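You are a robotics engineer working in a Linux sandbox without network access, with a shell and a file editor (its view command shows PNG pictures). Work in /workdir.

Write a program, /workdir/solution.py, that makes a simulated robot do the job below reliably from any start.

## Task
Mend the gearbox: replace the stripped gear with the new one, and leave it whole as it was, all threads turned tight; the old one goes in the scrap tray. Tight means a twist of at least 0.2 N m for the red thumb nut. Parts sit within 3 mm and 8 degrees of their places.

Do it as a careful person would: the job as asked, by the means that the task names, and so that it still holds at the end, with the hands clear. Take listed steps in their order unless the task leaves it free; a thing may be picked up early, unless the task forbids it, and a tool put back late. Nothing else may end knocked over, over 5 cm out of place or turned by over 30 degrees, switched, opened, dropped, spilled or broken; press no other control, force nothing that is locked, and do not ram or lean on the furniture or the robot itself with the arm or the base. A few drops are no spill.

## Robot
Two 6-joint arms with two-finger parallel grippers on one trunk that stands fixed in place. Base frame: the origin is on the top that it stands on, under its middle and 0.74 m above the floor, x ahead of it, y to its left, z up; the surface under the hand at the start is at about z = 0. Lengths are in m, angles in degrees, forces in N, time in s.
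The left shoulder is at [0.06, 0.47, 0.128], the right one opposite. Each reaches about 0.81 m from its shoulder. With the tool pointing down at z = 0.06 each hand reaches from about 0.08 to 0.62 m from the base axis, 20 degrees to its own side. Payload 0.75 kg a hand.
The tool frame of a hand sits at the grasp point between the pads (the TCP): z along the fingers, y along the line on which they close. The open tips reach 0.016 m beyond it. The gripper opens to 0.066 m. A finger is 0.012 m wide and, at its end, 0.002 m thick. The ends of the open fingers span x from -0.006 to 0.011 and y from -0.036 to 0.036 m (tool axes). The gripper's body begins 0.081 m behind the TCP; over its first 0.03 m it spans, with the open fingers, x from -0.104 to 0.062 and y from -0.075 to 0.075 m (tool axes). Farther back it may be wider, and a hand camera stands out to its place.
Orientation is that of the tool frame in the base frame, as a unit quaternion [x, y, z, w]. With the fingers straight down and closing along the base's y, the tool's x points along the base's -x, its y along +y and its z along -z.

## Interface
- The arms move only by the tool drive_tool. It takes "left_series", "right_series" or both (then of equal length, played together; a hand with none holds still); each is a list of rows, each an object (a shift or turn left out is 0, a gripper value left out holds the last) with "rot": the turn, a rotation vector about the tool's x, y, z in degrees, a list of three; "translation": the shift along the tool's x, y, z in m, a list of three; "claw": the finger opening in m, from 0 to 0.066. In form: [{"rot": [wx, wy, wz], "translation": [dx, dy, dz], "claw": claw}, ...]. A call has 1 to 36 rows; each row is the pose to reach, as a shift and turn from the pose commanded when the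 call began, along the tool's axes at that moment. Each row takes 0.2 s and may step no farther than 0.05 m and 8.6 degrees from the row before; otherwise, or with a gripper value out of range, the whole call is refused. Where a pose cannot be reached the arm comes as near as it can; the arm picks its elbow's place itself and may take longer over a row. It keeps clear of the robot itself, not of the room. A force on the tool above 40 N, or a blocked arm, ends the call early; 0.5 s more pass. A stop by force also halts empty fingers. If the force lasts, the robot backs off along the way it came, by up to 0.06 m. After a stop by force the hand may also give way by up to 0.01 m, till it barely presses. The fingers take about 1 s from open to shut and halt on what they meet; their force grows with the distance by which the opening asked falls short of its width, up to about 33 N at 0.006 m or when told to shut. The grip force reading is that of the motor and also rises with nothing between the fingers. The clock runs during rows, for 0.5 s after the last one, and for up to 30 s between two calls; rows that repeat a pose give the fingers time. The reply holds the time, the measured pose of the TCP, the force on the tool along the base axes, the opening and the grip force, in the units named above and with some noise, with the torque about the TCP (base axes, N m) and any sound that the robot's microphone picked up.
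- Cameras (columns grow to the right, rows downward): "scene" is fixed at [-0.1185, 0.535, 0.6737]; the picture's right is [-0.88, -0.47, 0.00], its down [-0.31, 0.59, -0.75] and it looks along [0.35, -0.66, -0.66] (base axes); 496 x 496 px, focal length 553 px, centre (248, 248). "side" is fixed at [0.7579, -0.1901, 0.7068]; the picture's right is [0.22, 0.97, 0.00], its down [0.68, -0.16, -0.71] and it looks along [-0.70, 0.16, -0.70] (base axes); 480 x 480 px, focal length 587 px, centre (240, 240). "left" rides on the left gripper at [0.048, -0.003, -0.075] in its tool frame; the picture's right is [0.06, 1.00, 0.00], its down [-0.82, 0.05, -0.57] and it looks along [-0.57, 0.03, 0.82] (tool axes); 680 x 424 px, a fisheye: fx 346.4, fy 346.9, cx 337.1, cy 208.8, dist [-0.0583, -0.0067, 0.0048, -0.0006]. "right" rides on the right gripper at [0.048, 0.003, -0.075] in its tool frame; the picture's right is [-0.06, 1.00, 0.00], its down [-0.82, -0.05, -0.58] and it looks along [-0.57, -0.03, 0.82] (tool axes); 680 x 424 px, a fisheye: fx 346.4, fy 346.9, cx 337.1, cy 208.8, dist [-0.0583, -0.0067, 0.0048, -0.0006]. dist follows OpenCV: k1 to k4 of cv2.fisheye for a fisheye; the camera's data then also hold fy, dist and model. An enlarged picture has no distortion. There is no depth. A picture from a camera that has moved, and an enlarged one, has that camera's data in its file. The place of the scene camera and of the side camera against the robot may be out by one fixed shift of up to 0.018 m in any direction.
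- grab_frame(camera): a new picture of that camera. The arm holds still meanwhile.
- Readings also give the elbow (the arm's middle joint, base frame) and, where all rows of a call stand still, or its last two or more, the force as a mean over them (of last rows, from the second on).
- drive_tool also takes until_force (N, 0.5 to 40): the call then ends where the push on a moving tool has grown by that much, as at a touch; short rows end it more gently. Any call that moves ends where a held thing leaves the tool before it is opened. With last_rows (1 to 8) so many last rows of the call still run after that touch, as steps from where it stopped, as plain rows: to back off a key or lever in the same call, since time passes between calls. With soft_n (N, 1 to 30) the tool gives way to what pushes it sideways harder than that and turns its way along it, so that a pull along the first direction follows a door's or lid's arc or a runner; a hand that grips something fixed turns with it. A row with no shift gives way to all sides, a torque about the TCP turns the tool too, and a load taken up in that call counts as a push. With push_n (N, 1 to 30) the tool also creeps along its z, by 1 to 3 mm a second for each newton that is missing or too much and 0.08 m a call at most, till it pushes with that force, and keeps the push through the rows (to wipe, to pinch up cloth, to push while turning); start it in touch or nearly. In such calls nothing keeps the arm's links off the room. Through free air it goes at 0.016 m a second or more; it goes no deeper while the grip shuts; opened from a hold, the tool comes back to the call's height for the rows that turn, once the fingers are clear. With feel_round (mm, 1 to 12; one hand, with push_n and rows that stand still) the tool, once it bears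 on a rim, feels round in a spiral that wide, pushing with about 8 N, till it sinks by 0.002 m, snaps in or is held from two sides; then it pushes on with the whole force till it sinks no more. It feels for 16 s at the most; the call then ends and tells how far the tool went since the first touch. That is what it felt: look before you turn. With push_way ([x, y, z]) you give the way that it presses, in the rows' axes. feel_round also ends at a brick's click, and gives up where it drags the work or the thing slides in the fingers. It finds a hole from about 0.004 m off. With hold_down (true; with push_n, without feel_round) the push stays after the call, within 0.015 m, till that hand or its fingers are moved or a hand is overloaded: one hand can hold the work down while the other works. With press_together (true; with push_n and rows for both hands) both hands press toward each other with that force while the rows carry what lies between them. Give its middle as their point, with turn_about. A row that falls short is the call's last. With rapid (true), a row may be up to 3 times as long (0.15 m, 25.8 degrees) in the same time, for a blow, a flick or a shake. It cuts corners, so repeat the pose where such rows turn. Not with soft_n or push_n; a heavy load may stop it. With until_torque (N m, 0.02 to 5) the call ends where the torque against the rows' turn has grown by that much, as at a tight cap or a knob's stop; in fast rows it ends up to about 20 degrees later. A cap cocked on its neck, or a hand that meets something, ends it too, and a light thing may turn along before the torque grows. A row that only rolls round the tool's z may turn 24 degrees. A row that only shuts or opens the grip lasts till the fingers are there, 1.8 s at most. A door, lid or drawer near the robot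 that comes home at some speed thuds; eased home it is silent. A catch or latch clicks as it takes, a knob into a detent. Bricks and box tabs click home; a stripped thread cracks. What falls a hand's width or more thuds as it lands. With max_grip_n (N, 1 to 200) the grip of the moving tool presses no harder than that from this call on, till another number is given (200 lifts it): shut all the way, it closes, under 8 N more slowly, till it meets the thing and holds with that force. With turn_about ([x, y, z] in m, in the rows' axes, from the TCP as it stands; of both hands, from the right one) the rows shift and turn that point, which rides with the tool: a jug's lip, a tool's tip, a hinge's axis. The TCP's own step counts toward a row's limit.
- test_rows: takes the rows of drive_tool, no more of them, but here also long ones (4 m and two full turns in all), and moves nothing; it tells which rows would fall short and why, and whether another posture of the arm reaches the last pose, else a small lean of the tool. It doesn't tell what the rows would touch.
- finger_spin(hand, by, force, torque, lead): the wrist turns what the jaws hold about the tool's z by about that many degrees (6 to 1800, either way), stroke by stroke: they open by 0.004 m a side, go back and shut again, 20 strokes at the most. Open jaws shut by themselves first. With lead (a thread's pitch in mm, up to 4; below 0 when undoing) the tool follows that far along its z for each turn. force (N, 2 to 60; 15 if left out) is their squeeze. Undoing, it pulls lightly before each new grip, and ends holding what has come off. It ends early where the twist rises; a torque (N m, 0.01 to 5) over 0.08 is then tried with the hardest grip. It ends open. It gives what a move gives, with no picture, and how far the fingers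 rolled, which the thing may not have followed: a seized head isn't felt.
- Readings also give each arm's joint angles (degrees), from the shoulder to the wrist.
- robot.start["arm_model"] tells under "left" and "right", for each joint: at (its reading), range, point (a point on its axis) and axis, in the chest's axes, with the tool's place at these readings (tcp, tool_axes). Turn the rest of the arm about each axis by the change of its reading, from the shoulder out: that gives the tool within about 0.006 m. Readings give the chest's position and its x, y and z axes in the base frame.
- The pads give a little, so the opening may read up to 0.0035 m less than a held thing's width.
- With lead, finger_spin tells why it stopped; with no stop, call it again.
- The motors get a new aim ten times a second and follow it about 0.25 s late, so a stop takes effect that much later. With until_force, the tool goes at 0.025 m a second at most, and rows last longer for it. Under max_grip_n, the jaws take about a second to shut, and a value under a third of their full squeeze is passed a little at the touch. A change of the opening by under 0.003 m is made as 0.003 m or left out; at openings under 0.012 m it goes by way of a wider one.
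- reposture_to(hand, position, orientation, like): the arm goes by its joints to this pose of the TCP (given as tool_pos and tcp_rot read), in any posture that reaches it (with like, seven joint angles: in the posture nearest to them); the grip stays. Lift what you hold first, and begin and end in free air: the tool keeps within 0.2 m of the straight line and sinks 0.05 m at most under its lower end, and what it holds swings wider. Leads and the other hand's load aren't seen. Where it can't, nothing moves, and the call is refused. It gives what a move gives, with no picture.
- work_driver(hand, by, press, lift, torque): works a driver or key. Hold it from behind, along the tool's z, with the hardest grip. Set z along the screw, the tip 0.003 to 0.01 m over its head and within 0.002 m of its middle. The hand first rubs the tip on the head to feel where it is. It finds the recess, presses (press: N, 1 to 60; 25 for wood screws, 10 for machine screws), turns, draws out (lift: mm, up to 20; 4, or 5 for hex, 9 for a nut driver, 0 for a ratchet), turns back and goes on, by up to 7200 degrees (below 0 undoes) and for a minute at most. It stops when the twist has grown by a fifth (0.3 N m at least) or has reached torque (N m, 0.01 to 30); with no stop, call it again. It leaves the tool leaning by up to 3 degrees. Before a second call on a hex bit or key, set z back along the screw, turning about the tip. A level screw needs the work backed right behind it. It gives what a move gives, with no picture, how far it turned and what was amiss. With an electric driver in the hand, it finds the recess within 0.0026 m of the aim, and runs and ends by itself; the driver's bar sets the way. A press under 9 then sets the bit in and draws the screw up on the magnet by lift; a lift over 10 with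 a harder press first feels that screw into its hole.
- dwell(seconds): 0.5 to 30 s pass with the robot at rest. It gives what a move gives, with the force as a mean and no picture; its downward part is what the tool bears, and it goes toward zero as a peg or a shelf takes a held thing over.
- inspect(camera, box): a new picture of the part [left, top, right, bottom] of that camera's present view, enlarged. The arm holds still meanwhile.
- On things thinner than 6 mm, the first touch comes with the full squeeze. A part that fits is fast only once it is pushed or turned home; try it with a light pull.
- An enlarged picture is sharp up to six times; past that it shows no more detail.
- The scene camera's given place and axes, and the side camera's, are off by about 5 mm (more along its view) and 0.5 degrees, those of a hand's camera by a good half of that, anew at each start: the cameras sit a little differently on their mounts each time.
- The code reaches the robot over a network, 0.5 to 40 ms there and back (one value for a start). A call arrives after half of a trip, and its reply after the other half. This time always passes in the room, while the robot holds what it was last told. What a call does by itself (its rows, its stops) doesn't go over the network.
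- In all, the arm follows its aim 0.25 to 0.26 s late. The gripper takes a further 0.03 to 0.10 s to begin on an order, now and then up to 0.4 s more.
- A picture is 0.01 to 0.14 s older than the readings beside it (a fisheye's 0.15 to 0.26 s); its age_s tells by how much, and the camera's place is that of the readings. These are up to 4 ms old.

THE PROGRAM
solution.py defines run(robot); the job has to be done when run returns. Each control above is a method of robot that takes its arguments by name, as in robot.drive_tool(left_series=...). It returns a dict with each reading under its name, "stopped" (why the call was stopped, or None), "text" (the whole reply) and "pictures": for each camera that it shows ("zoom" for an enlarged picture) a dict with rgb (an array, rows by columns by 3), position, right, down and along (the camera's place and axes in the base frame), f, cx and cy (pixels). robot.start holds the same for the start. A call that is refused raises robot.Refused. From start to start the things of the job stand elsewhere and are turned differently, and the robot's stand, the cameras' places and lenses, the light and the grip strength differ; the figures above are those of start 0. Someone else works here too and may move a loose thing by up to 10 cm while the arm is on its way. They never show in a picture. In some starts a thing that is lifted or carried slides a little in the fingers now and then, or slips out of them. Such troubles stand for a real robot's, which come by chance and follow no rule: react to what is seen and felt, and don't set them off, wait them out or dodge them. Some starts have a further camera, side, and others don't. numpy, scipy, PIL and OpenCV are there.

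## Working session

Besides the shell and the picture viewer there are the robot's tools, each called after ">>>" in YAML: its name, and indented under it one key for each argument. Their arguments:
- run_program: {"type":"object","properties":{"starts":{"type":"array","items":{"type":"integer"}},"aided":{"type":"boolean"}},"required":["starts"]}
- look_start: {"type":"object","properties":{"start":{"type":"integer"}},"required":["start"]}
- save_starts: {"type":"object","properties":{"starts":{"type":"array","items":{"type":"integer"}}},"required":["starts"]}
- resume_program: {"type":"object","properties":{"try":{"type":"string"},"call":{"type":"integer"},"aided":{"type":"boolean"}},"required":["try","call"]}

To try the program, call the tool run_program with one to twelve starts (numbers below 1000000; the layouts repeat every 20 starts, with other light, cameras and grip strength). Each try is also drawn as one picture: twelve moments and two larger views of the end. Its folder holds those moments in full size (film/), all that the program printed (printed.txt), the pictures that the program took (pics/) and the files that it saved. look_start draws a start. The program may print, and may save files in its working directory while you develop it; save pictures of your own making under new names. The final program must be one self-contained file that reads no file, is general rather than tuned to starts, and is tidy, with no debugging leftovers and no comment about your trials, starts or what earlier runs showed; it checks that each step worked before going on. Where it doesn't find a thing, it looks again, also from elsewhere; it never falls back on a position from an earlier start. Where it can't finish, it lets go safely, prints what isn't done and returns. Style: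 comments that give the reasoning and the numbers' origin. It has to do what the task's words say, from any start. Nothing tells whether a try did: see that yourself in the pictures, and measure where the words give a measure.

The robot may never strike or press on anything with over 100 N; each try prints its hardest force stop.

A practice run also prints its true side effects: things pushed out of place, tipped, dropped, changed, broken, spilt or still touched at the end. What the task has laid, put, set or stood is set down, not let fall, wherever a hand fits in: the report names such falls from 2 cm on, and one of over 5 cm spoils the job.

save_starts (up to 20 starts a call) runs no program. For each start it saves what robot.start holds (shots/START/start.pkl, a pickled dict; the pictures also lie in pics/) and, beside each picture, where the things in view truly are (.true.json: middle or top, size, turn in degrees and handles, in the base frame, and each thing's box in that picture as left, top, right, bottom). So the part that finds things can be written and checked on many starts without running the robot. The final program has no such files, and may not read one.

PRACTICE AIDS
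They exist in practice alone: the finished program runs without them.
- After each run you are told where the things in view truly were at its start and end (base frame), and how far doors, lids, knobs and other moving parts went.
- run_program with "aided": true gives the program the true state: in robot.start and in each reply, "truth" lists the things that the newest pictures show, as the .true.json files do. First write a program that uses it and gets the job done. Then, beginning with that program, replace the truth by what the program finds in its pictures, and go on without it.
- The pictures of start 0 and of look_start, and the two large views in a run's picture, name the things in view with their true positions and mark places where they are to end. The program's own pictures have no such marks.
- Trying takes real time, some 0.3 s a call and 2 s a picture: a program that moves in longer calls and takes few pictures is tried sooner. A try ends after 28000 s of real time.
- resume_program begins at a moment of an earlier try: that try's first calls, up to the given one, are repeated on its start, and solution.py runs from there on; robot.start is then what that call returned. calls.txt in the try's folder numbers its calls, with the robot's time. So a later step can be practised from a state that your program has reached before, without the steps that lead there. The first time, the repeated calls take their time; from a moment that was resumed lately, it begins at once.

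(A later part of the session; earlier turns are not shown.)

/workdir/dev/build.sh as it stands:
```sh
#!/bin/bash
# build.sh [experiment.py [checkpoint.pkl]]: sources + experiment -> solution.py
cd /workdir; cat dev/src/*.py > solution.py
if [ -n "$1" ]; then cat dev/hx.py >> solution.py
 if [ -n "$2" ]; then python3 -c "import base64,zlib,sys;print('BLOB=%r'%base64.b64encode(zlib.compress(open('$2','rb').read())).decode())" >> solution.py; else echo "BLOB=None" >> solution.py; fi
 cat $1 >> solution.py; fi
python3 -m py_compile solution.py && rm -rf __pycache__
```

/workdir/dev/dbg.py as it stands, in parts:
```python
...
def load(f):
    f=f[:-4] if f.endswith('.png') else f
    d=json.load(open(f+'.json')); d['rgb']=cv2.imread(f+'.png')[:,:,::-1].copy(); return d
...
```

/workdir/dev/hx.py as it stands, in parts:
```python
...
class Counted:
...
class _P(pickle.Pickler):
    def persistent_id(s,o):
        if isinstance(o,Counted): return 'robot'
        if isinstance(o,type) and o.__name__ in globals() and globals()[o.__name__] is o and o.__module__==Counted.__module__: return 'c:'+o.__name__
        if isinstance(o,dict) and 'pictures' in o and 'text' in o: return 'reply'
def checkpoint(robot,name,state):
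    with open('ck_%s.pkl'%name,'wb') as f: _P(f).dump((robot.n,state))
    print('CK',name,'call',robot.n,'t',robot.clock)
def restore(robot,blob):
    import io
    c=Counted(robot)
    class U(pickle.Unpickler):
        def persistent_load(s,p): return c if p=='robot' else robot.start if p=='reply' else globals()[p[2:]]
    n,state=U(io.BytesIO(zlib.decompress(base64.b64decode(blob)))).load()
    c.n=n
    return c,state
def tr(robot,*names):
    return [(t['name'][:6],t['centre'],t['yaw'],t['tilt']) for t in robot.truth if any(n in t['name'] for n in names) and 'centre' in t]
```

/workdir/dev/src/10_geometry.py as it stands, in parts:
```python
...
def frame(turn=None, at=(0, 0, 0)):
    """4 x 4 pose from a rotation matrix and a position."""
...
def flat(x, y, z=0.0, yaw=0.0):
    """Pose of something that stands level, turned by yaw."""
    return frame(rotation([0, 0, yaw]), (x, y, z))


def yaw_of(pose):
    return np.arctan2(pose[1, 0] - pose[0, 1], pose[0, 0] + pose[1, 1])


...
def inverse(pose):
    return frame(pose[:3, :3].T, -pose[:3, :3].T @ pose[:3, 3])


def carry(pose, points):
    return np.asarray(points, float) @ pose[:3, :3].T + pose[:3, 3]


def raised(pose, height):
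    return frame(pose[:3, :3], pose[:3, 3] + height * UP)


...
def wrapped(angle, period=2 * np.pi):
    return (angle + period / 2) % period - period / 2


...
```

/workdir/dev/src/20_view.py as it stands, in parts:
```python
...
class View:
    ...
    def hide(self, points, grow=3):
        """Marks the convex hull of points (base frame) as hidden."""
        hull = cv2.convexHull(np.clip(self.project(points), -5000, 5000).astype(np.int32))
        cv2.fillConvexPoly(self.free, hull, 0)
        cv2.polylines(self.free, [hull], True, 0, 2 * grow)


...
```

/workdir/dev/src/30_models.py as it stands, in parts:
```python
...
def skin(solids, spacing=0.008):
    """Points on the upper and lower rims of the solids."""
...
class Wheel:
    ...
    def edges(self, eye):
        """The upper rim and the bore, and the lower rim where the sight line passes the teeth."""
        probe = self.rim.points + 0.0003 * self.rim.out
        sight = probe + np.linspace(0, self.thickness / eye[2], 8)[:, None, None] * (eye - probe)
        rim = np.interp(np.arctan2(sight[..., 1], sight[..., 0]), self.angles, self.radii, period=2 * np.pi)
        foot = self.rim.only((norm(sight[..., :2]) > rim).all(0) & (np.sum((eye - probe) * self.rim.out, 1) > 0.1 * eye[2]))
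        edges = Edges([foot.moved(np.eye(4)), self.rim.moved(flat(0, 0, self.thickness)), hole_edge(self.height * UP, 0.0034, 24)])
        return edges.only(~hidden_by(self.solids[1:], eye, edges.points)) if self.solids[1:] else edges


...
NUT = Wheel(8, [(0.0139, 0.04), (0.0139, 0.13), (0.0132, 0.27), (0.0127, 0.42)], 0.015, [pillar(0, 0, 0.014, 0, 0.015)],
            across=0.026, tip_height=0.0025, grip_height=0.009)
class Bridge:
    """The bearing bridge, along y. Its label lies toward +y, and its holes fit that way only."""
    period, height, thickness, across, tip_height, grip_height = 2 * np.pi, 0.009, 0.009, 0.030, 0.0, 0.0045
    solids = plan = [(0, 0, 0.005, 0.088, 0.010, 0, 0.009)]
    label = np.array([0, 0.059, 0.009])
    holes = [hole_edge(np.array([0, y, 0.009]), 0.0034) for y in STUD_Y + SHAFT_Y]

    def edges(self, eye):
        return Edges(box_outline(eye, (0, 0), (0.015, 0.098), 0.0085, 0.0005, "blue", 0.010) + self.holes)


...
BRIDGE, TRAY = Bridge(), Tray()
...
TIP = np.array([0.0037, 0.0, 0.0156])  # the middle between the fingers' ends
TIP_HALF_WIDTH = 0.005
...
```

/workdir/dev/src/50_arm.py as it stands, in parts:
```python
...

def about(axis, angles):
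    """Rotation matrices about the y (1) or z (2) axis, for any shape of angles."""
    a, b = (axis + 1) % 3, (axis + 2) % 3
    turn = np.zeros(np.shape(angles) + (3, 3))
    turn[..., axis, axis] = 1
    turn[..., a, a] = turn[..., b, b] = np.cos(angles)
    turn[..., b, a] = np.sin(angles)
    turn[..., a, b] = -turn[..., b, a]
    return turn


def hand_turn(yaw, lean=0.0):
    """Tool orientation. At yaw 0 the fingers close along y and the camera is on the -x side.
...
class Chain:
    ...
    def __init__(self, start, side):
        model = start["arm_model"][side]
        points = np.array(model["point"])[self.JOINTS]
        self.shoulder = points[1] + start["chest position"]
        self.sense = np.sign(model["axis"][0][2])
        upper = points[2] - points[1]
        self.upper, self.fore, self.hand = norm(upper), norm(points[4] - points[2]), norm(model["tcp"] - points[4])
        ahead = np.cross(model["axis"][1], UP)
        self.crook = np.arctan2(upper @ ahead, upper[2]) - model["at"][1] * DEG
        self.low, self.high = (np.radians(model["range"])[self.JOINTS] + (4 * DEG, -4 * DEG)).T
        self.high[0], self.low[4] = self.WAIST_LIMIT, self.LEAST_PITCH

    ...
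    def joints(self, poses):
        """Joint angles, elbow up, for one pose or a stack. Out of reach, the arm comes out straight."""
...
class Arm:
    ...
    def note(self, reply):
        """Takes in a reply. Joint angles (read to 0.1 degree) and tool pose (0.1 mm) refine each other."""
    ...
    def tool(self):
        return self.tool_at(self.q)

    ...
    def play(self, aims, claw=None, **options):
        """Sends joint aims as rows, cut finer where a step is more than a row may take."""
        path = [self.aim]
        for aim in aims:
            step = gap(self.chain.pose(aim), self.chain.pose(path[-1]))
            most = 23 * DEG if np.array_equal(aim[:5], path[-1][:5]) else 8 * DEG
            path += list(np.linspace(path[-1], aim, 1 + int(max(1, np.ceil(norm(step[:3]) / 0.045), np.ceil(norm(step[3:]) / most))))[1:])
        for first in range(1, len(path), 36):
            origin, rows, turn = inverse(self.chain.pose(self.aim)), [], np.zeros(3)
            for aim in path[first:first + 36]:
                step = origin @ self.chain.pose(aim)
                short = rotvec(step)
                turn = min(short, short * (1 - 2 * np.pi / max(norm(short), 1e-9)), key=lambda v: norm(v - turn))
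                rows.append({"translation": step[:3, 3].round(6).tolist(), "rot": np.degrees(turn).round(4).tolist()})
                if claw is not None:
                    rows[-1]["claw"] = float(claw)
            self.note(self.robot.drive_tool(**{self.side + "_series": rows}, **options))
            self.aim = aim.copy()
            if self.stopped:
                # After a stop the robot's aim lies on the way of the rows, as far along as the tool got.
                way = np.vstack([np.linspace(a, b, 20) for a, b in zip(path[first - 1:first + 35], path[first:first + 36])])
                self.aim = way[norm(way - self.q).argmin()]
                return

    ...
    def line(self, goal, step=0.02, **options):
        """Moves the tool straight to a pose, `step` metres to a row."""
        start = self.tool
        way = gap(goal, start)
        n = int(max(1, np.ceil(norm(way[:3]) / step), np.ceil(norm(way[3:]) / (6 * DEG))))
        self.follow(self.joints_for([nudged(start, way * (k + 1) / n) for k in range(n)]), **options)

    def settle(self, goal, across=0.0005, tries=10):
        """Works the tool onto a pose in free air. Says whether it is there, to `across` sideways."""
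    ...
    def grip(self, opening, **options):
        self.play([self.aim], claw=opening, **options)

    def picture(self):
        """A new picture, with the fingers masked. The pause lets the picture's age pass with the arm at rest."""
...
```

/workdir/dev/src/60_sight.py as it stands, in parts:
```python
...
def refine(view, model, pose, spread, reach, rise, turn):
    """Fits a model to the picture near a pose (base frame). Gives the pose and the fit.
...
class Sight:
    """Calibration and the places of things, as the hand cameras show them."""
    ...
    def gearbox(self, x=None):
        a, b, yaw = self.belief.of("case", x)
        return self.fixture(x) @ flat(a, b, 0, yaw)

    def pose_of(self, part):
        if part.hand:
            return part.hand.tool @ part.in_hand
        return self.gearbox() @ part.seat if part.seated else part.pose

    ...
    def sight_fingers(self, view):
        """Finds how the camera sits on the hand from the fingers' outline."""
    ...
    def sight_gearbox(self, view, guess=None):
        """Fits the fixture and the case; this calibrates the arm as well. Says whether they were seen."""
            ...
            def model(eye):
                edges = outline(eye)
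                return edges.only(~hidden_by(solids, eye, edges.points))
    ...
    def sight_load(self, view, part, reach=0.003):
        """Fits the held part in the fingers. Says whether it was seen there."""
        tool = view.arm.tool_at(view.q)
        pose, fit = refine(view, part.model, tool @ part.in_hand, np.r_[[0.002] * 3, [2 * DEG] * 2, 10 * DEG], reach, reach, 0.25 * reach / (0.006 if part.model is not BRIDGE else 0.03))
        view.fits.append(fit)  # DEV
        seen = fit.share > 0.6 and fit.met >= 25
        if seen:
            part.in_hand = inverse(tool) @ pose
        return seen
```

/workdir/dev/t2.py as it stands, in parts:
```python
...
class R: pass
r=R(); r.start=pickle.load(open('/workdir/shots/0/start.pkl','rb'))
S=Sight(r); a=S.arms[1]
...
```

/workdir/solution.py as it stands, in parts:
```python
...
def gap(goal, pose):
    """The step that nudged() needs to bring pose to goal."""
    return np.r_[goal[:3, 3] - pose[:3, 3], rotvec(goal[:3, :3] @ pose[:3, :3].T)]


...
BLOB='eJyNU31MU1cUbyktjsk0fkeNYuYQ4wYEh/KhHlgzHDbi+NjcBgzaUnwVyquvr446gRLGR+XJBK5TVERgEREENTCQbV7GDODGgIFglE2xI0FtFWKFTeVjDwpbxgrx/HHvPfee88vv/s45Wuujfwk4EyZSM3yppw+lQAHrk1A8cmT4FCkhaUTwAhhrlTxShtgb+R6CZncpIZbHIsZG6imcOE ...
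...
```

```bash
cd /workdir/dev; sed -i 's/hole_edge(self.height \* UP, 0.0034, 24)/hole_edge(self.height * UP, 0.0033, 24)/; s/0.009, 0.009, 0.030, 0.0, 0.0045/0.009, 0.009, 0.030, 0.0013, 0.005/' src/30_models.py
python - <<'E'
s=open('src/60_sight.py').read()
s=s.replace("0.25 * reach / (0.006 if part.model is not BRIDGE else 0.03))","2 * DEG if part.model is BRIDGE else np.pi)")
s=s.replace("[2 * DEG] * 2, 10 * DEG]","[2 * DEG] * 2, 30 * DEG]")
open('src/60_sight.py','w').write(s)
s=open('hx.py').read()
s=s.replace("""        if isinstance(o,dict) and 'pictures'""","""        for n in ('GEAR','NUT','BRIDGE','TRAY','is_pale','is_black','is_brown','is_red','is_blue'):
            if o is globals()[n]: return 'c:'+n
        if isinstance(o,View): return 'n:'
        if isinstance(o,dict) and 'pictures'""")
s=s.replace("else globals()[p[2:]]","else None if p=='n:' else globals()[p[2:]]")
s+='''
def fresh(robot,n):
    c=Counted(robot,n); c.start={**pickle.loads(zlib.decompress(base64.b64decode(BLOB))),**c.dwell(seconds=.5)}; return c
def draw(view,scale=1.5):
    im=(255*(np.clip(view.rgb[:,:,::-1],0,255)/255)**.7).astype('uint8'); im[view.free==0]//=2
    im=cv2.resize(im,None,fx=scale,fy=scale,interpolation=cv2.INTER_CUBIC)
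    for f in view.fits:
        if not hasattr(f,'debug'): continue
        for a,v,s,m in zip(*f.debug):
            if s: cv2.circle(im,tuple(((a+.5)*scale*16-8).astype(int)),16,(0,255,0) if v and abs(m)<1.0 else (0,160,255) if v else (0,0,255),-1,cv2.LINE_AA,4)
    return im
def mm(v): return (np.asarray(v)*1e3).round(1)
'''
open('hx.py','w').write(s)
import pickle
st=pickle.load(open('/workdir/shots/0/start.pkl','rb')); pickle.dump({k:st[k] for k in('arm_model','chest position')},open('/tmp/st0.pkl','wb'))
E
cat > xlib.py <<'E'
R=np.radians
def grip_pose(model,yaw,lean=0.,slide=0.):
    turn=hand_turn(yaw,lean)
    back=(model.grip_height-model.tip_height-TIP_HALF_WIDTH*abs(np.sin(lean)))/np.cos(lean)
    tip=TIP*(0 if model is NUT else 1,1,1)
    return frame(turn,np.array([0,slide,model.grip_height])+turn@((0,0,back)-tip))
def look(S,a,load=None,fingers=False,save=None):
    v=a.picture()
    if fingers: print(' fingers',S.sight_fingers(v),round(v.fits[-1].share,2))
    if load:
        ok=S.sight_load(v,load); print('  load',ok,round(v.fits[-1].share,2),mm(load.in_hand[:3,3]),(load.in_hand[:2,2]/DEG).round(1),end='')
        for so in load.model.solids: v.hide(carry(a.tool@load.in_hand,skin([so])))
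    b=inverse(S.gearbox())@a.tool
    ok=S.sight_gearbox(v); print('  box',ok,v.fits[-1].met,round(v.fits[-1].share,2),mm(gap(inverse(S.gearbox())@a.tool,b)[:3]),mm(S.belief.of('case')))
    if save: cv2.imwrite(save+'.jpg',draw(v))
    return v
def up(a,z=.135):
    T=a.tool; T[2,3]=max(z,T[2,3]); a.line(T)
def pick(S,a,part,yaw,lean=0,opening=None):
    m=part.model; opening=m.across+.014
    base=lambda: flat(*S.pose_of(part)[:3,3],yaw_of(S.pose_of(part)) if m is BRIDGE else 0)
    g=grip_pose(m,yaw,lean)
    T=base()@g; T[2,3]=.135; a.line(T,claw=.066); a.line(raised(base()@g,.04)); v=a.picture()
    pose,f=refine(v,m,part.pose,np.r_[.004,.004,.002,.3*DEG,.3*DEG,30*DEG],.008,0,4*DEG if m is BRIDGE else np.pi)
    print('pick',part.name,round(f.share,2),mm(pose[:3,3]-part.pose[:3,3])); part.pose=pose
    a.line(raised(base()@g,.015),claw=opening); a.settle(raised(base()@g,.015),.001); a.line(base()@g,.005); a.settle(base()@g,.0008,4)
    a.grip(0); part.hand,part.in_hand=a,inverse(a.tool)@part.pose
    print('  w',a.width,mm(part.in_hand[:3,3])); a.line(raised(a.tool,.04),.01); v=a.picture(); ok=S.sight_load(v,part); print('  load',ok,round(v.fits[-1].share,2),mm(part.in_hand[:3,3]))
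    up(a)
def over(S,part,z,yaw,off=(0,0)):
    """tool pose with the part's underside at height z over its seat"""
    seat=S.gearbox()@part.seat
    if part.model is not BRIDGE: seat=flat(*seat[:3,3],yaw-yaw_of(inverse(part.in_hand)@frame(hand_turn(0).T)))
    seat[2,3]=z; seat[:2,3]+=off
    return seat@inverse(part.in_hand)
def where(S,part): return mm((inverse(S.gearbox())@S.pose_of(part))[:3,3]-part.seat[:3,3]*(1,1,0))
E
cat > e7.py <<'E'
def run(robot):
    robot=fresh(robot,246); S=Sight(robot); a=S.arms[1]
    for p in S.parts: p.seated=False
    S.belief.of('fixture')[:]=.25,-.05,0
    S.belief.of(('right','joints'))[:]=np.radians([-.2,.1,-.2,-1,1.5,1.5])
    T=frame(hand_turn(0),(.25,-.07,.16))
    a.note(robot.reposture_to(hand='right',position=T[:3,3].tolist(),orientation=Rotation.from_matrix(T[:3,:3]).as_quat().tolist())); a.aim=a.chain.joints(T)
    print('after reposture',(a.aim-a.q)/DEG); a.grip(.066)
    look(S,a,fingers=True)
    for yaw,lean,p in((70,10,(.25,-.09,.15)),(-70,10,(.25,-.01,.15)),(0,0,(.24,-.05,.14))):
        T=frame(hand_turn(R(yaw),R(lean)),p); a.line(T); print(mm(gap(T,a.tool)[:3]),(a.slip/DEG).round(2).tolist()); look(S,a,fingers=True)
    print(S.belief.of(('right','joints'))/DEG)
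    for part,p in ((S.new,(.281,-.282)),(S.middle,(.137,-.288)),(S.output,(.209,-.279)),(S.old,(.278,-.205)),(S.bridge,(.175,-.058)),(S.nuts[0],(.179,-.208)),(S.nuts[1],(.13,-.202))):
        part.pose=flat(p[0]-.002,p[1]-.003)
    part=S.new; yaw=R(90)
    pick(S,a,part,yaw)
    a.line(over(S,part,.105,yaw)); look(S,a,part,save='a0')
    a.line(over(S,part,.079,yaw),.01); look(S,a,part,save='a1')
    checkpoint(robot,'overnew',S)
    for off in ((0,0),(1,0),(-1,0),(0,1),(0,-1),(2,0),(-2,0),(0,2),(0,-2),(3,0),(0,-3)):
        o=np.array(off)*1e-3; n=robot.n
        ok=a.settle(over(S,part,.0785,yaw,o),.0003); w0=where(S,part); n=robot.n-n
        a.line(over(S,part,.066,yaw,o),.002,touching=True); w1=where(S,part); f=a.force
        print(off,ok,n,w0,'->',w1,f)
        a.line(over(S,part,.081,yaw,o),.003,touching=True); look(S,a,part)
E
cat xlib.py e7.py > /tmp/x.py; ./build.sh /tmp/x.py /tmp/st0.pkl
```

```text
(no output)
```

>>> resume_program:
  try: "runs/016_start0"
  call: 246
  aided: true

```text
start 0: the program ran to its end; ended at 504 s after 165 calls; force stops 0; side effects: rg first is still touched; picture: runs/020_start0/film.png
truly, at the start (base frame, m): new gear middle [0.281, -0.282, 0.011], turned -120.0 degrees; middle gear middle [0.25, -0.052, 0.042], turned -90.0 degrees; output gear middle [0.25, -0.088, 0.053], turned -90.0 degrees; bearing bridge middle [0.25, -0.05, 0.07], turned -90.0 degrees; red thumb nut middle [0.25, 0.034, 0.081], turned -90.0 degrees; red thumb nut middle [0.25, -0.134, 0.081], turned -90.0 degrees; stripped gear middle [0.25, -0.016, 0.031], turned -90.0 degrees; scrap tray top [0.233, 0.209, 0.004], turned -72.0 degrees; leaflet middle [0.47, -0.124, 0.133], turned -86.0 degrees; scrap tray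 middle [0.233, 0.209, 0.015], turned -72.0 degrees; gearbox case middle [0.281, -0.05, 0.05], turned -90.0 degrees
truly, at the end (base frame, m): new gear middle [0.25, -0.019, 0.091], turned -122.0 degrees; middle gear middle [0.137, -0.288, 0.011], turned -95.0 degrees; output gear middle [0.209, -0.279, 0.011], turned -90.0 degrees; bearing bridge middle [0.175, -0.058, 0.005], turned -90.0 degrees; red thumb nut middle [0.179, -0.208, 0.008], turned 170.0 degrees; red thumb nut middle [0.13, -0.202, 0.008], turned 169.0 degrees; stripped gear middle [0.278, -0.205, 0.011], turned -93.0 degrees; scrap tray top [0.233, 0.209, 0.004], turned -72.0 degrees; gearbox case middle [0.281, -0.05, 0.05], turned -90.0 degrees; leaflet middle [0.47, -0.124, 0.133], turned -86.0 degrees; scrap tray middle [0.233, 0.209, 0.015], turned -72.0 degrees
-0.77, -0.13, -0.12, -0.13], [0.08, -0.23, 0.23, 0.37, 0.38, 0.37]]
 fingers True 0.97
  box True 536 0.97 [-0.8 -0.3 -0.4] [-0.3 -0.3  0.5]
[-0.5  1.2  4.3] [[-0.24, -2.55, -0.83, -0.03, -0.38, -0.42], [0.16, -0.75, 0.17, 0.47, 0.12, 0.08]]
 fingers True 0.97
  box True 482 0.98 [0.1 0.1 0. ] [-0.3 -0.3  0.5]
[-0.191  0.22  -0.301 -1.48   1.697  1.999]
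pick new gear 0.99 [-0.2 -0.4  0.8]
  w 0.0197 [ 3.  -0.2 26.6]
  load True 0.97 [ 3.1 -0.2 26.7]
  load True 0.86 [ 3.1 -0.2 26.8] [0.3 0.7]  box True 126 0.98 [-0.3  0.2  0.1] [-0.3 -0.3  0.4]
  load True 0.87 [ 3.1 -0.2 26.8] [0.2 0.7]  box True 131 0.95 [-0.3  0.3  0.2] [-0.3 -0.3  0.4]
CK overnew call 278 t 380.9
(0, 0) True 5 [ 0.2 -0.1 78.5] -> [-0.   0.9 65.6] [-1.   0.9  4.9]
  load True 0.87 [ 3.2 -0.1 26.8] [0.1 0.7]  box True 135 0.97 [ 0.  -0.1 -0.2] [-0.3 -0.3  0.4]
(1, 0) False 10 [ 0.4 -1.1 77.2] -> [-0.1 -0.1 65.6] [1.3 3.2 4.4]
  load True 0.88 [ 3.2 -0.1 26.8] [0.1 0.4]  box True 132 0.96 [-0.1  0.2  0. ] [-0.3 -0.3  0.3]
(-1, 0) True 3 [-0.8 -0.1 79. ] -> [-0.4  0.3 69.6] [0.8 3.4 3.8]
  load True 0.89 [ 3.1 -0.1 26.9] [0.1 0.6]  box True 135 0.96 [ 0.2 -0.1 -0.1] [-0.3 -0.3  0.3]
(0, 1) False 10 [ 0.7  1.3 78.7] -> [ 0.1 -0.2 66. ] [1.9 3.6 4.6]
  load True 0.89 [ 3.2 -0.1 26.8] [0.1 0.3]  box True 134 0.98 [-0.2 -0.1 -0. ] [-0.3 -0.3  0.3]
(0, -1) True 5 [ 0.1 -1.3 78.7] -> [ 0.1 -0.3 66.4] [1.1 2.7 4.3]
  load True 0.91 [ 3.2 -0.1 26.8] [0.  0.1]  box True 135 0.98 [-0.1  0.1  0. ] [-0.3 -0.3  0.3]
(2, 0) False 10 [ 2.8  2.4 81.3] -> [ 2.7  2.1 75.5] [ 2.8  6.9 19.1]
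  load True 0.9 [ 3.5 -0.  26.7] [-0.7  0. ]  box True 131 0.97 [-0.   0.2  0.2] [-0.3 -0.3  0.3]
(-2, 0) False 10 [-2.3 -1.7 77.2] -> [-0.4  0.9 65.9] [1.7 0.7 4.6]
  load True 0.91 [ 3.5  0.  26.7] [-0.8 -0.1]  box True 120 0.94 [-0.   0.  -0.1] [-0.3 -0.3  0.3]
(0, 2) False 10 [-0.5  1.5 78.5] -> [-0.4  1.3 66.5] [ 0.5 -0.7  6.4]
  load True 0.89 [ 4.3  0.1 26.6] [-3.5 -0.3]  box True 125 0.96 [ 0.  -0.  -0.1] [-0.3 -0.3  0.3]
(0, -2) False 10 [-0.2 -1.3 78.6] -> [-0.3 -0.5 68. ] [1.6 5.8 4.6]
  load True 0.88 [ 4.3  0.1 26.6] [-3.7 -0.4]  box True 121 0.95 [-0.2  0.2 -0.1] [-0.3 -0.3  0.3]
(3, 0) False 10 [ 3.3  2.1 81.8] -> [-0.2 -0.2 66.7] [-3.  -5.6 -0.3]
  load True 0.86 [ 4.3  0.1 26.6] [-3.7 -0.3]  box True 127 0.95 [ 0.1  0.  -0. ] [-0.3 -0.3  0.3]
(0, -3) True 6 [-0.  -2.9 78.7] -> [ 0.1 -0.1 68.6] [0.7 1.6 4.6]
  load True 0.91 [ 4.3  0.  26.6] [-3.6 -0.2]  box True 121 0.94 [-0.3  0.  -0.1] [-0.3 -0.3  0.3]
```

```bash
cd /workdir/dev; python - <<'E'
s=open('src/50_arm.py').read()
s=s.replace("""            self.aim = aim.copy()
            if self.stopped:""","""            self.aim = aim.copy()
            LOG.append((self.side, np.array(path[first - 1:first + 36]), self.q, self.force, self.torque, self.width, self.stopped))  # DEV
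            if self.stopped:""")
s=s.replace("def about(axis","LOG = []  # DEV\ndef about(axis")
open('src/50_arm.py','w').write(s)
E
cat >> xlib.py <<'E'
def insert(S,a,part,yaw,top,end,release=True):
    a.line(over(S,part,.105,yaw)); look(S,a,part)
    a.line(over(S,part,top+.003,yaw),.01); look(S,a,part,save='i%d'%a.robot.n)
    ok=a.settle(over(S,part,top+.003,yaw),.0006); w0=where(S,part)
    a.line(over(S,part,max(top-.010,end-.004),yaw),.002,touching=True); print(part.name,ok,w0,where(S,part),a.force)
    a.line(over(S,part,end-.004,yaw),.004,touching=True); print('  end',end,where(S,part),a.force)
    if not release: return
    a.grip(part.model.across+.012); part.hand=None; part.seated=True
    a.line(raised(a.tool,.03),.006); up(a); v=look(S,a)
    pose,f=refine(v,part.model,S.pose_of(part),np.r_[.001,.001,.004,1*DEG,1*DEG,30*DEG],0,0,np.pi if part.model is not BRIDGE else 0)
    print('  seated',round(f.share,2),mm(pose[:3,3]-S.pose_of(part)[:3,3]),tr(a.robot,part.name[-5:]))
E
cat > e8.py <<'E'
def run(robot):
    robot,S=restore(robot,BLOB); a=S.arms[1]; yaw=R(90)
    try:
        insert(S,a,S.new,yaw,.076,.020)
        for part,top,end in((S.middle,.076,.031),(S.output,.076,.042),(S.bridge,.092,.065)):
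            pick(S,a,part,yaw); insert(S,a,part,yaw,top,end); checkpoint(robot,part.name[:3],S)
        part=S.nuts[1]; v=a.picture()
        y=wrapped(R(169),R(45))
        pick(S,a,part,y); insert(S,a,part,R(90),.092,.0795,False); checkpoint(robot,'nuton',S)
    finally: pickle.dump(LOG,open('log.pkl','wb'))
E
cat xlib.py e8.py > /tmp/x.py; ./build.sh /tmp/x.py /workdir/runs/020_start0/ck_overnew.pkl
```

```text
(no output)
```

>>> resume_program:
  try: "runs/020_start0"
  call: 278
  aided: true

```text
start 0: the program ran to its end; ended at 548 s after 147 calls; force stops 0; side effects: rg nut1 is still touched; picture: runs/021_start0/film.png
truly, at the start (base frame, m): new gear middle [0.281, -0.282, 0.011], turned -120.0 degrees; middle gear middle [0.25, -0.052, 0.042], turned -90.0 degrees; output gear middle [0.25, -0.088, 0.053], turned -90.0 degrees; bearing bridge middle [0.25, -0.05, 0.07], turned -90.0 degrees; red thumb nut middle [0.25, 0.034, 0.081], turned -90.0 degrees; red thumb nut middle [0.25, -0.134, 0.081], turned -90.0 degrees; stripped gear middle [0.25, -0.016, 0.031], turned -90.0 degrees; scrap tray top [0.233, 0.209, 0.004], turned -72.0 degrees; leaflet middle [0.47, -0.124, 0.133], turned -86.0 degrees; scrap tray middle [0.233, 0.209, 0.015], turned -72.0 degrees; gearbox case middle [0.281, -0.05, 0.05], turned -90.0 degrees
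truly, at the end (base frame, m): new gear middle [0.25, -0.016, 0.031], turned -120.0 degrees; middle gear middle [0.25, -0.052, 0.042], turned -95.0 degrees; output gear middle [0.25, -0.088, 0.053], turned -90.0 degrees; bearing bridge middle [0.25, -0.049, 0.07], turned -90.0 degrees; red thumb nut middle [0.179, -0.208, 0.008], turned 170.0 degrees; red thumb nut middle [0.25, -0.134, 0.087], turned -90.0 degrees; stripped gear middle [0.278, -0.205, 0.011], turned -93.0 degrees; scrap tray top [0.233, 0.209, 0.004], turned -72.0 degrees; gearbox case middle [0.281, -0.05, 0.05], turned -90.0 degrees; leaflet middle [0.47, -0.124, 0.133], turned -86.0 degrees; scrap tray middle [0.233, 0.209, 0.015], turned -72.0 degrees
-0.288, 0.011], -95.0, 0), ('output', [0.209, -0.279, 0.011], -90.0, 0), ('stripp', [0.278, -0.205, 0.011], -93.0, 0)]
pick middle gear 0.89 [-0.1  1.  -0.1]
  w 0.019 [ 3.7  0.4 26.7]
  load True 0.92 [ 3.7 -0.1 26.6]
  load True 0.84 [ 3.7 -0.1 26.7] [-0.2  0.1]  box True 174 0.99 [-0.3 -0.   0.2] [-0.3 -0.2  0.3]
  load True 0.85 [ 3.7 -0.1 26.8] [-0.3  0.1]  box True 190 0.99 [-0.3  0.   0. ] [-0.3 -0.2  0.4]
middle gear False [-0.1 -0.5 77.2] [-0.1 -0.4 67.3] [-0.1  4.7  3.8]
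  end 0.031 [-0.3 -0.6 30.4] [ 2.4  7.  12.3]
  box True 314 0.98 [-0.   0.1 -0.2] [-0.2 -0.2  0.3]
  seated 0.78 [ 0.1  0.2 -1.5] [('new ge', [0.25, -0.016, 0.031], -120.0, 0), ('middle', [0.25, -0.052, 0.042], -95.0, 0), ('output', [0.209, -0.279, 0.011], -90.0, 0), ('stripp', [0.278, -0.205, 0.011], -93.0, 0)]
CK mid call 329 t 440.0
pick output gear 0.95 [-0.8 -0.6  0.6]
  w 0.018 [ 5.3  1.1 28.3]
  load True 0.97 [ 4.7 -0.  28.2]
  load True 0.9 [ 4.7 -0.  28.2] [-0. -0.]  box True 145 0.99 [-0.4  0.1 -0.1] [-0.2 -0.2  0.5]
  load True 0.88 [ 4.7 -0.  28.2] [-0.1 -0. ]  box True 144 0.99 [0.2 0.1 0.1] [-0.2 -0.2  0.6]
output gear True [-0.2  0.5 78.6] [-0.2 -0.3 66.6] [2.3 1.1 2.4]
  end 0.042 [ 0.  -0.3 41.6] [ 0.8  3.6 14.9]
  box True 283 0.99 [-0.2  0.1 -0.3] [-0.2 -0.2  0.6]
  seated 0.84 [-0.2 -0.2  0.1] [('new ge', [0.25, -0.016, 0.031], -120.0, 0), ('middle', [0.25, -0.052, 0.042], -95.0, 0), ('output', [0.25, -0.089, 0.053], -90.0, 0), ('stripp', [0.278, -0.205, 0.011], -93.0, 0)]
CK out call 361 t 477.2
pick bridge 1.0 [ 1.1 -0.4 -0.1]
  w 0.0292 [ 3.1 -0.3 15.9]
  load True 0.91 [ 3.1 -0.  16. ]
  load True 0.94 [ 3.  -0.1 16.3] [0.1 0.3]  box True 139 0.98 [-0.   0.3  0.2] [-0.2 -0.2  0.6]
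  load True 0.94 [ 3.  -0.1 16.2] [0.  0.4]  box True 153 0.98 [-0.1 -0.1 -0.1] [-0.2 -0.2  0.6]
bridge True [-0.1  0.4 94.9] [-0.4  0.5 82.2] [1.5 2.9 4.3]
  end 0.065 [-0.2  0.6 64.9] [ 2.7  5.6 16.1]
  box True 310 0.99 [-0.1 -0.2 -0.2] [-0.2 -0.2  0.6]
  seated 0.85 [ 0.1 -0.1  0.1] [('bearin', [0.25, -0.05, 0.07], -90.0, 0)]
CK bri call 391 t 510.9
pick second nut 0.74 [-0.2  0.9 -0.5]
  w 0.0262 [-0.9 -0.2 19.7]
  load True 0.69 [-1.5 -0.1 20.5]
  load True 0.72 [-1.1 -0.1 20.1] [-1.1  0.3]  box True 305 0.98 [-0.4  0.1 -0.2] [-0.2 -0.2  0.6]
  load True 0.67 [-1.  -0.1 19.9] [-1.2  0.2]  box True 270 0.98 [0.2 0.3 0.1] [-0.2 -0.2  0.6]
second nut True [-0.2  0.5 95.7] [ 0.7  1.  81.6] [0.3 1.9 5. ]
  end 0.0795 [-0.1  1.2 78.5] [ 0.9 -0.8 19.1]
CK nuton call 425 t 547.7
```

```bash
cd /workdir/dev; cat > e9.py <<'E'
def roll(a,deg,step=22.5,**k):
    n=int(np.ceil(abs(deg)/step)); aims=[a.aim+np.r_[0,0,0,0,0,R(deg)*a.chain.sense*(i+1)/n] for i in range(n)]; a.play(aims,**k)
def nutz(S,a,part):
    v=a.picture(); pose,f=refine(v,NUT,S.pose_of(part),np.r_[.0005,.0005,.004,.3*DEG,.3*DEG,30*DEG],0,.004,np.pi); return round(f.share,2),mm(pose[2,3]),tr(a.robot,'nut')[-1][1:]
def run(robot):
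    robot,S=restore(robot,BLOB); a=S.arms[1]; part=S.nuts[1]
    try:
        a.grip(.037); part.hand=None; part.seated=True
        T=flat(*S.pose_of(part)[:2,3],.0765)@grip_pose(NUT,R(90)); a.line(T,.003); print(a.settle(T,.0007))
        a.play([a.q+a.slip.mean(0)])
        print(nutz(S,a,part))
        for k in range(9):
            a.grip(0); w=a.width; roll(a,180); print(k,w,a.width,a.torque,a.force,((a.aim-a.q)/DEG).round(2)[5]); a.grip(.037); roll(a,-180)
            if k%2==0: print(nutz(S,a,part))
        checkpoint(robot,'nearly',S)
        for k in range(5):
            a.grip(0)
            for j in range(18):
                roll(a,10); lag=((a.aim-a.q)/DEG)[5]
                if abs(lag)>1: break
            print(k,j,a.width,a.torque,lag,a.reply['text'][-100:] if abs(lag)>1 else '')
            if abs(lag)>1: break
            a.grip(.037); roll(a,-180)
        checkpoint(robot,'touch',S)
        for j in range(25):
            print('  ',round(a.q[5]/DEG,2),round(((a.aim-a.q)/DEG)[5],2),a.torque,a.width,[k for k in a.reply if 'sound' in k and a.reply[k]],[l for l in a.reply['text'].split('\n') if 'crack' in l or 'sound' in l])
            roll(a,1 if j<10 else 3)
        a.grip(.037); print(nutz(S,a,part)); up(a)
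    finally: pickle.dump(LOG,open('log.pkl','wb'))
E
cat xlib.py e9.py > /tmp/x.py; ./build.sh /tmp/x.py /workdir/runs/021_start0/ck_nuton.pkl
python - <<'E'
import pickle,numpy as np
np.set_printoptions(precision=2,suppress=True,linewidth=200)
L=pickle.load(open('/workdir/runs/021_start0/log.pkl','rb'))
q0=None
for s,p,q,f,t,w,st in L[:70]:
    if q0 is not None: print(len(p)-1,'daim',np.degrees(p[-1]-p[0])[:5],'dq',np.degrees(q-q0)[:5],'lag',np.degrees(p[-1]-q)[:5],np.degrees(q[1:3]).round())
    q0=q
E
```

```text
4 daim [ 0.25  1.99  5.57 -0.02 -4.69] dq [ 0.09  0.02  4.28 -0.06 -4.22] lag [ 0.16 -0.47  0.23  0.02 -0.31] [29. 72.]
1 daim [ 0.27  0.15 -1.49 -0.46 -0.27] dq [ 0.31  0.26 -0.76 -0.37 -0.23] lag [ 0.11 -0.58 -0.5  -0.07 -0.35] [29. 71.]
1 daim [-0.4  -1.74  1.48  0.5   0.24] dq [-0.02  0.02  0.64  0.27  0.01] lag [-0.27 -2.33  0.34  0.17 -0.12] [29. 71.]
8 daim [ 0.19  2.12  1.69 -0.12 -2.43] dq [-0.04  0.34  1.76  0.05 -2.21] lag [-0.03 -0.55  0.27  0.   -0.34] [30. 73.]
14 daim [-0.04  3.05  4.84  0.05 -7.83] dq [-0.03  2.71  4.64  0.05 -7.44] lag [-0.05 -0.21  0.47 -0.   -0.73] [32. 78.]
1 daim [0. 0. 0. 0. 0.] dq [ 0.08 -0.15  0.5   0.18 -0.52] lag [-0.13 -0.06 -0.03 -0.18 -0.21] [32. 78.]
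6 daim [ 0.05 -4.19 -3.19  0.23  4.97] dq [ 0.01 -1.55 -2.46 -0.02  4.68] lag [-0.09 -2.71 -0.76  0.07  0.08] [31. 76.]
5 daim [ 0.01 -2.65 -8.04 -0.02 10.69] dq [-0.03 -2.32 -8.57  0.01 10.96] lag [-0.05 -3.03 -0.23  0.03 -0.19] [28. 67.]
16 daim [  0.6  -56.82  68.69  -0.66 -11.98] dq [  0.52 -58.33  68.09  -0.59 -12.6 ] lag [ 0.02 -1.52  0.38 -0.04  0.43] [-30. 135.]
5 daim [ -0.19   9.97   9.11   0.09 -15.9 ] dq [  0.18   8.45   9.19  -0.11 -15.34] lag [-0.35 -0.    0.3   0.16 -0.13] [-22. 145.]
3 daim [ 0.14  3.82  2.53 -0.08 -6.76] dq [ 0.17  3.4   2.68 -0.19 -6.44] lag [-0.38  0.42  0.16  0.27 -0.44] [-18. 147.]
1 daim [-0.23  0.42 -0.98  0.19 -0.31] dq [-0.23  0.67 -0.08  0.14 -0.35] lag [-0.38  0.17 -0.73  0.31 -0.41] [-18. 147.]
4 daim [ 0.2   2.44  2.28  0.15 -4.1 ] dq [ 0.17  2.59  1.12  0.09 -3.83] lag [-0.35  0.02  0.43  0.37 -0.68] [-15. 148.]
1 daim [-0.22 -1.5   0.26 -0.22 -0.27] dq [-0.31  0.05  0.3   0.14 -0.46] lag [-0.27 -1.53  0.39  0.01 -0.5 ] [-15. 149.]
1 daim [0. 0. 0. 0. 0.] dq [-0.07 -0.1   0.07  0.02 -0.08] lag [-0.2  -1.43  0.33 -0.01 -0.42] [-15. 149.]
5 daim [ 0.07 -6.67 -5.25  0.16 11.21] dq [-0.15 -7.02 -4.21  0.13 10.83] lag [ 0.03 -1.07 -0.71  0.02 -0.04] [-22. 144.]
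5 daim [-0.13 -6.56 -9.25  0.09 15.79] dq [-0.24 -6.51 -8.75  0.06 15.12] lag [ 0.14 -1.13 -1.21  0.06  0.62] [-29. 136.]
15 daim [ -1.99  51.09 -56.12  -0.27   7.1 ] dq [ -1.58  49.96 -56.08  -0.27   7.07] lag [-0.28  0.   -1.25  0.07  0.65] [21. 80.]
4 daim [-0.06  0.71  4.42  0.11 -5.04] dq [-0.05  1.07  2.53 -0.01 -3.49] lag [-0.29 -0.36  0.64  0.19 -0.89] [23. 82.]
1 daim [-0.06 -1.61  0.84  0.32 -1.1 ] dq [-0.1   0.01  0.89  0.37 -1.34] lag [-0.25 -1.98  0.59  0.14 -0.65] [23. 83.]
1 daim [ 0.13 -0.43 -0.92 -0.43  1.54] dq [-0.09 -0.03  0.16 -0.15  0.28] lag [-0.02 -2.37 -0.49 -0.15  0.61] [22. 83.]
1 daim [ 0.16 -0.39 -0.97  0.14 -0.63] dq [ 0.11 -0.15 -0.68 -0.11  0.15] lag [ 0.03 -2.61 -0.79  0.1  -0.17] [22. 83.]
1 daim [-0.14 -0.24  1.85 -0.11 -0.67] dq [ 0.03 -0.22  0.76  0.05 -0.58] lag [-0.13 -2.63  0.3  -0.06 -0.27] [22. 83.]
1 daim [ 0.03  1.14 -1.38  0.05  1.26] dq [-0.03 -0.08 -0.1  -0.07  0.52] lag [-0.07 -1.42 -0.98  0.06  0.47] [22. 83.]
1 daim [-0.03 -0.08 -0.2  -0.07 -0.87] dq [ 0.03 -0.02 -0.45 -0.07 -0.36] lag [-0.14 -1.48 -0.73  0.06 -0.04] [22. 83.]
1 daim [ 0.03  1.19  1.28 -0.07  0.74] dq [-0.05  0.01  0.63 -0.02  0.39] lag [-0.06 -0.3  -0.08  0.02  0.31] [22. 83.]
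1 daim [ 0.14 -1.17 -1.03  0.25 -0.52] dq [-0.08  0.   -0.66  0.23 -0.04] lag [ 0.16 -1.47 -0.45  0.05 -0.17] [22. 83.]
1 daim [ 0.13  0.    0.78 -0.1  -0.12] dq [ 0.2  -0.03 -0.07 -0.14 -0.07] lag [ 0.09 -1.44  0.41  0.08 -0.22] [22. 83.]
1 daim [-0.4   1.23  0.36 -0.14  0.26] dq [-0.01  0.36  0.28 -0.1   0.11] lag [-0.3  -0.57  0.48  0.04 -0.07] [22. 83.]
7 daim [-0.05  0.43  1.53  0.12 -2.48] dq [-0.03  0.14  1.74  0.1  -2.42] lag [-0.32 -0.28  0.27  0.07 -0.13] [23. 85.]
12 daim [ 0.21  2.63  3.66 -0.12 -6.28] dq [ 0.    2.38  3.63  0.03 -6.05] lag [-0.11 -0.03  0.3  -0.08 -0.36] [25. 88.]
1 daim [0. 0. 0. 0. 0.] dq [-0.02 -0.02  0.03  0.05 -0.04] lag [-0.09 -0.01  0.27 -0.13 -0.32] [25. 88.]
6 daim [-0.02 -4.67 -3.5   0.08  5.46] dq [ 0.03 -2.17 -2.29 -0.05  4.8 ] lag [-0.14 -2.52 -0.94 -0.    0.34] [23. 86.]
4 daim [ 0.03 -2.44 -5.91 -0.05  8.35] dq [-0.   -2.49 -5.7  -0.02  8.19] lag [-0.11 -2.47 -1.15 -0.03  0.5 ] [20. 80.]
13 daim [-13.3  -39.62  48.72  -0.25  -8.05] dq [-12.99 -40.65  47.24  -0.46  -7.78] lag [-0.41 -1.44  0.32  0.17  0.23] [-20. 128.]
5 daim [ -0.08   9.61   9.09   0.2  -15.87] dq [ -0.59   7.69   9.39   0.3  -15.34] lag [ 0.09  0.48  0.02  0.07 -0.3 ] [-13. 137.]
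3 daim [ 0.97  3.07  2.29 -0.13 -5.81] dq [ 0.75  3.51  2.05 -0.09 -5.93] lag [ 0.31  0.04  0.27  0.02 -0.18] [ -9. 139.]
1 daim [-0.56 -2.5   0.25 -0.06  0.65] dq [-0.15 -0.35  0.09 -0.13  0.44] lag [-0.09 -2.11  0.44  0.1   0.03] [-10. 139.]
5 daim [ 0.2   4.43  1.45  0.15 -4.18] dq [ 0.24  2.41  1.55 -0.02 -3.9 ] lag [-0.13 -0.09  0.33  0.26 -0.26] [ -7. 141.]
1 daim [-0.22 -2.15 -1.09  0.06  0.14] dq [-0.21 -0.24 -0.05  0.23 -0.3 ] lag [-0.14 -2.   -0.71  0.1   0.19] [ -7. 141.]
1 daim [0. 0. 0. 0. 0.] dq [-0.04 -0.04 -0.13  0.05 -0.01] lag [-0.1  -1.96 -0.57  0.05  0.2 ] [ -7. 140.]
5 daim [ 0.18 -5.85 -3.92 -0.06  9.41] dq [ 0.35 -5.99 -3.32 -0.15  8.86] lag [-0.26 -1.82 -1.17  0.13  0.75] [-13. 137.]
5 daim [ 0.33 -6.48 -8.55 -0.17 14.97] dq [ 0.35 -6.72 -8.58 -0.11 15.25] lag [-0.28 -1.57 -1.14  0.08  0.47] [-20. 129.]
11 daim [ 11.12  36.95 -40.02   0.15   5.91] dq [ 10.64  35.8  -40.38   0.01   6.33] lag [ 0.2  -0.42 -0.78  0.22  0.04] [16. 88.]
4 daim [-0.64  0.58  4.56  0.06 -5.22] dq [-0.33  0.69  3.26 -0.02 -4.42] lag [-0.11 -0.53  0.52  0.3  -0.75] [16. 91.]
1 daim [ 0.58 -2.09  0.39  0.29 -0.63] dq [ 0.2   0.05  0.62  0.4  -0.88] lag [ 0.27 -2.67  0.28  0.2  -0.5 ] [16. 92.]
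1 daim [-0.45 -0.23 -1.04 -0.1   0.45] dq [ 0.03 -0.18 -0.02 -0.1  -0.08] lag [-0.21 -2.72 -0.74  0.19  0.03] [16. 92.]
1 daim [-0.11  1.1  -0.21 -0.1   0.34] dq [-0.1  -0.05 -0.27  0.07  0.23] lag [-0.22 -1.58 -0.68  0.03  0.14] [16. 92.]
1 daim [ 0.25 -0.05  0.48  0.07 -0.32] dq [ 0.02  0.03 -0.26 -0.01  0.24] lag [ 0.   -1.65  0.06  0.11 -0.42] [16. 91.]
1 daim [ 0.02  0.03  0.53 -0.01 -0.22] dq [ 0.04 -0.    0.37  0.03 -0.52] lag [-0.02 -1.62  0.22  0.07 -0.12] [16. 92.]
1 daim [-0.28 -0.   -0.45  0.03  0.64] dq [-0.11 -0.03  0.03  0.08  0.17] lag [-0.18 -1.59 -0.26  0.01  0.35] [16. 92.]
8 daim [ 0.49  1.87  1.81 -0.14 -2.48] dq [ 0.2   0.61  1.52 -0.46 -2.15] lag [ 0.11 -0.32  0.03  0.33  0.01] [17. 93.]
9 daim [-0.45  2.02  2.68  0.15 -4.7 ] dq [-0.2   1.83  2.33  0.32 -4.11] lag [-0.15 -0.14  0.38  0.16 -0.57] [19. 96.]
1 daim [0. 0. 0. 0. 0.] dq [ 0.04 -0.03  0.03 -0.03 -0.1 ] lag [-0.19 -0.11  0.35  0.19 -0.48] [19. 96.]
6 daim [ 0.23 -4.71 -3.99 -0.09  5.88] dq [-0.02 -2.62 -2.58  0.    4.95] lag [ 0.07 -2.2  -1.06  0.09  0.46] [16. 93.]
3 daim [-0.02 -1.75 -3.99  0.    5.74] dq [ 0.02 -1.68 -3.89 -0.01  5.58] lag [ 0.03 -2.28 -1.16  0.1   0.61] [14. 89.]
6 daim [11.18  2.82 -1.2   0.03  1.09] dq [10.69  0.7  -1.54  0.1   1.49] lag [ 0.52 -0.15 -0.81  0.03  0.22] [15. 88.]
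5 daim [  0.26   4.92   9.55  -0.17 -14.15] dq [  0.58   5.09   8.22  -0.08 -13.24] lag [ 0.2  -0.32  0.52 -0.07 -0.69] [20. 96.]
3 daim [-0.92  2.06  2.27  0.08 -4.52] dq [-0.4   1.81  2.88 -0.06 -5.08] lag [-0.32 -0.08 -0.09  0.07 -0.12] [22. 99.]
1 daim [-0.06  0.25 -1.51 -0.04  1.04] dq [-0.15  0.57 -0.8   0.03  0.7 ] lag [-0.23 -0.4  -0.8   0.    0.21] [22. 98.]
4 daim [ 0.42  1.15  1.81  0.03 -2.84] dq [-0.03  1.1   0.62 -0.   -2.16] lag [ 0.22 -0.35  0.39  0.04 -0.46] [24. 99.]
1 daim [ 0.03 -0.96  0.48 -0.   -0.34] dq [ 0.11  0.01  0.7   0.01 -0.52] lag [ 0.15 -1.32  0.18  0.02 -0.28] [24. 99.]
1 daim [0. 0. 0. 0. 0.] dq [ 0.03 -0.03  0.12 -0.05 -0.2 ] lag [ 0.11 -1.29  0.05  0.07 -0.08] [ 23. 100.]
5 daim [-0.15 -4.7  -3.55 -0.04  6.72] dq [ 0.07 -3.42 -2.49 -0.15  6.11] lag [-0.11 -2.58 -1.    0.18  0.52] [20. 97.]
6 daim [ 0.08 -5.4  -8.57 -0.15 13.97] dq [ 0.07 -5.93 -8.24 -0.02 13.98] lag [-0.11 -2.04 -1.33  0.06  0.51] [14. 89.]
5 daim [-9.15  9.5  -8.27  0.36  0.75] dq [-8.95  7.26 -8.23  0.14  0.94] lag [-0.31  0.19 -1.36  0.28  0.32] [21. 81.]
3 daim [-0.15  0.88  2.01  0.26 -2.05] dq [-0.24  1.27  0.56  0.23 -1.35] lag [-0.22 -0.2   0.08  0.31 -0.38] [23. 81.]
1 daim [ 0.13 -1.91  0.46  0.17 -0.22] dq [-0.01  0.04  0.54  0.17 -0.43] lag [-0.08 -2.15 -0.    0.3  -0.17] [23. 82.]
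1 daim [ 0.   -0.43 -1.45 -0.11  0.7 ] dq [ 0.01 -0.04 -0.76  0.09  0.63] lag [-0.09 -2.54 -0.68  0.1  -0.1 ] [23. 81.]
```

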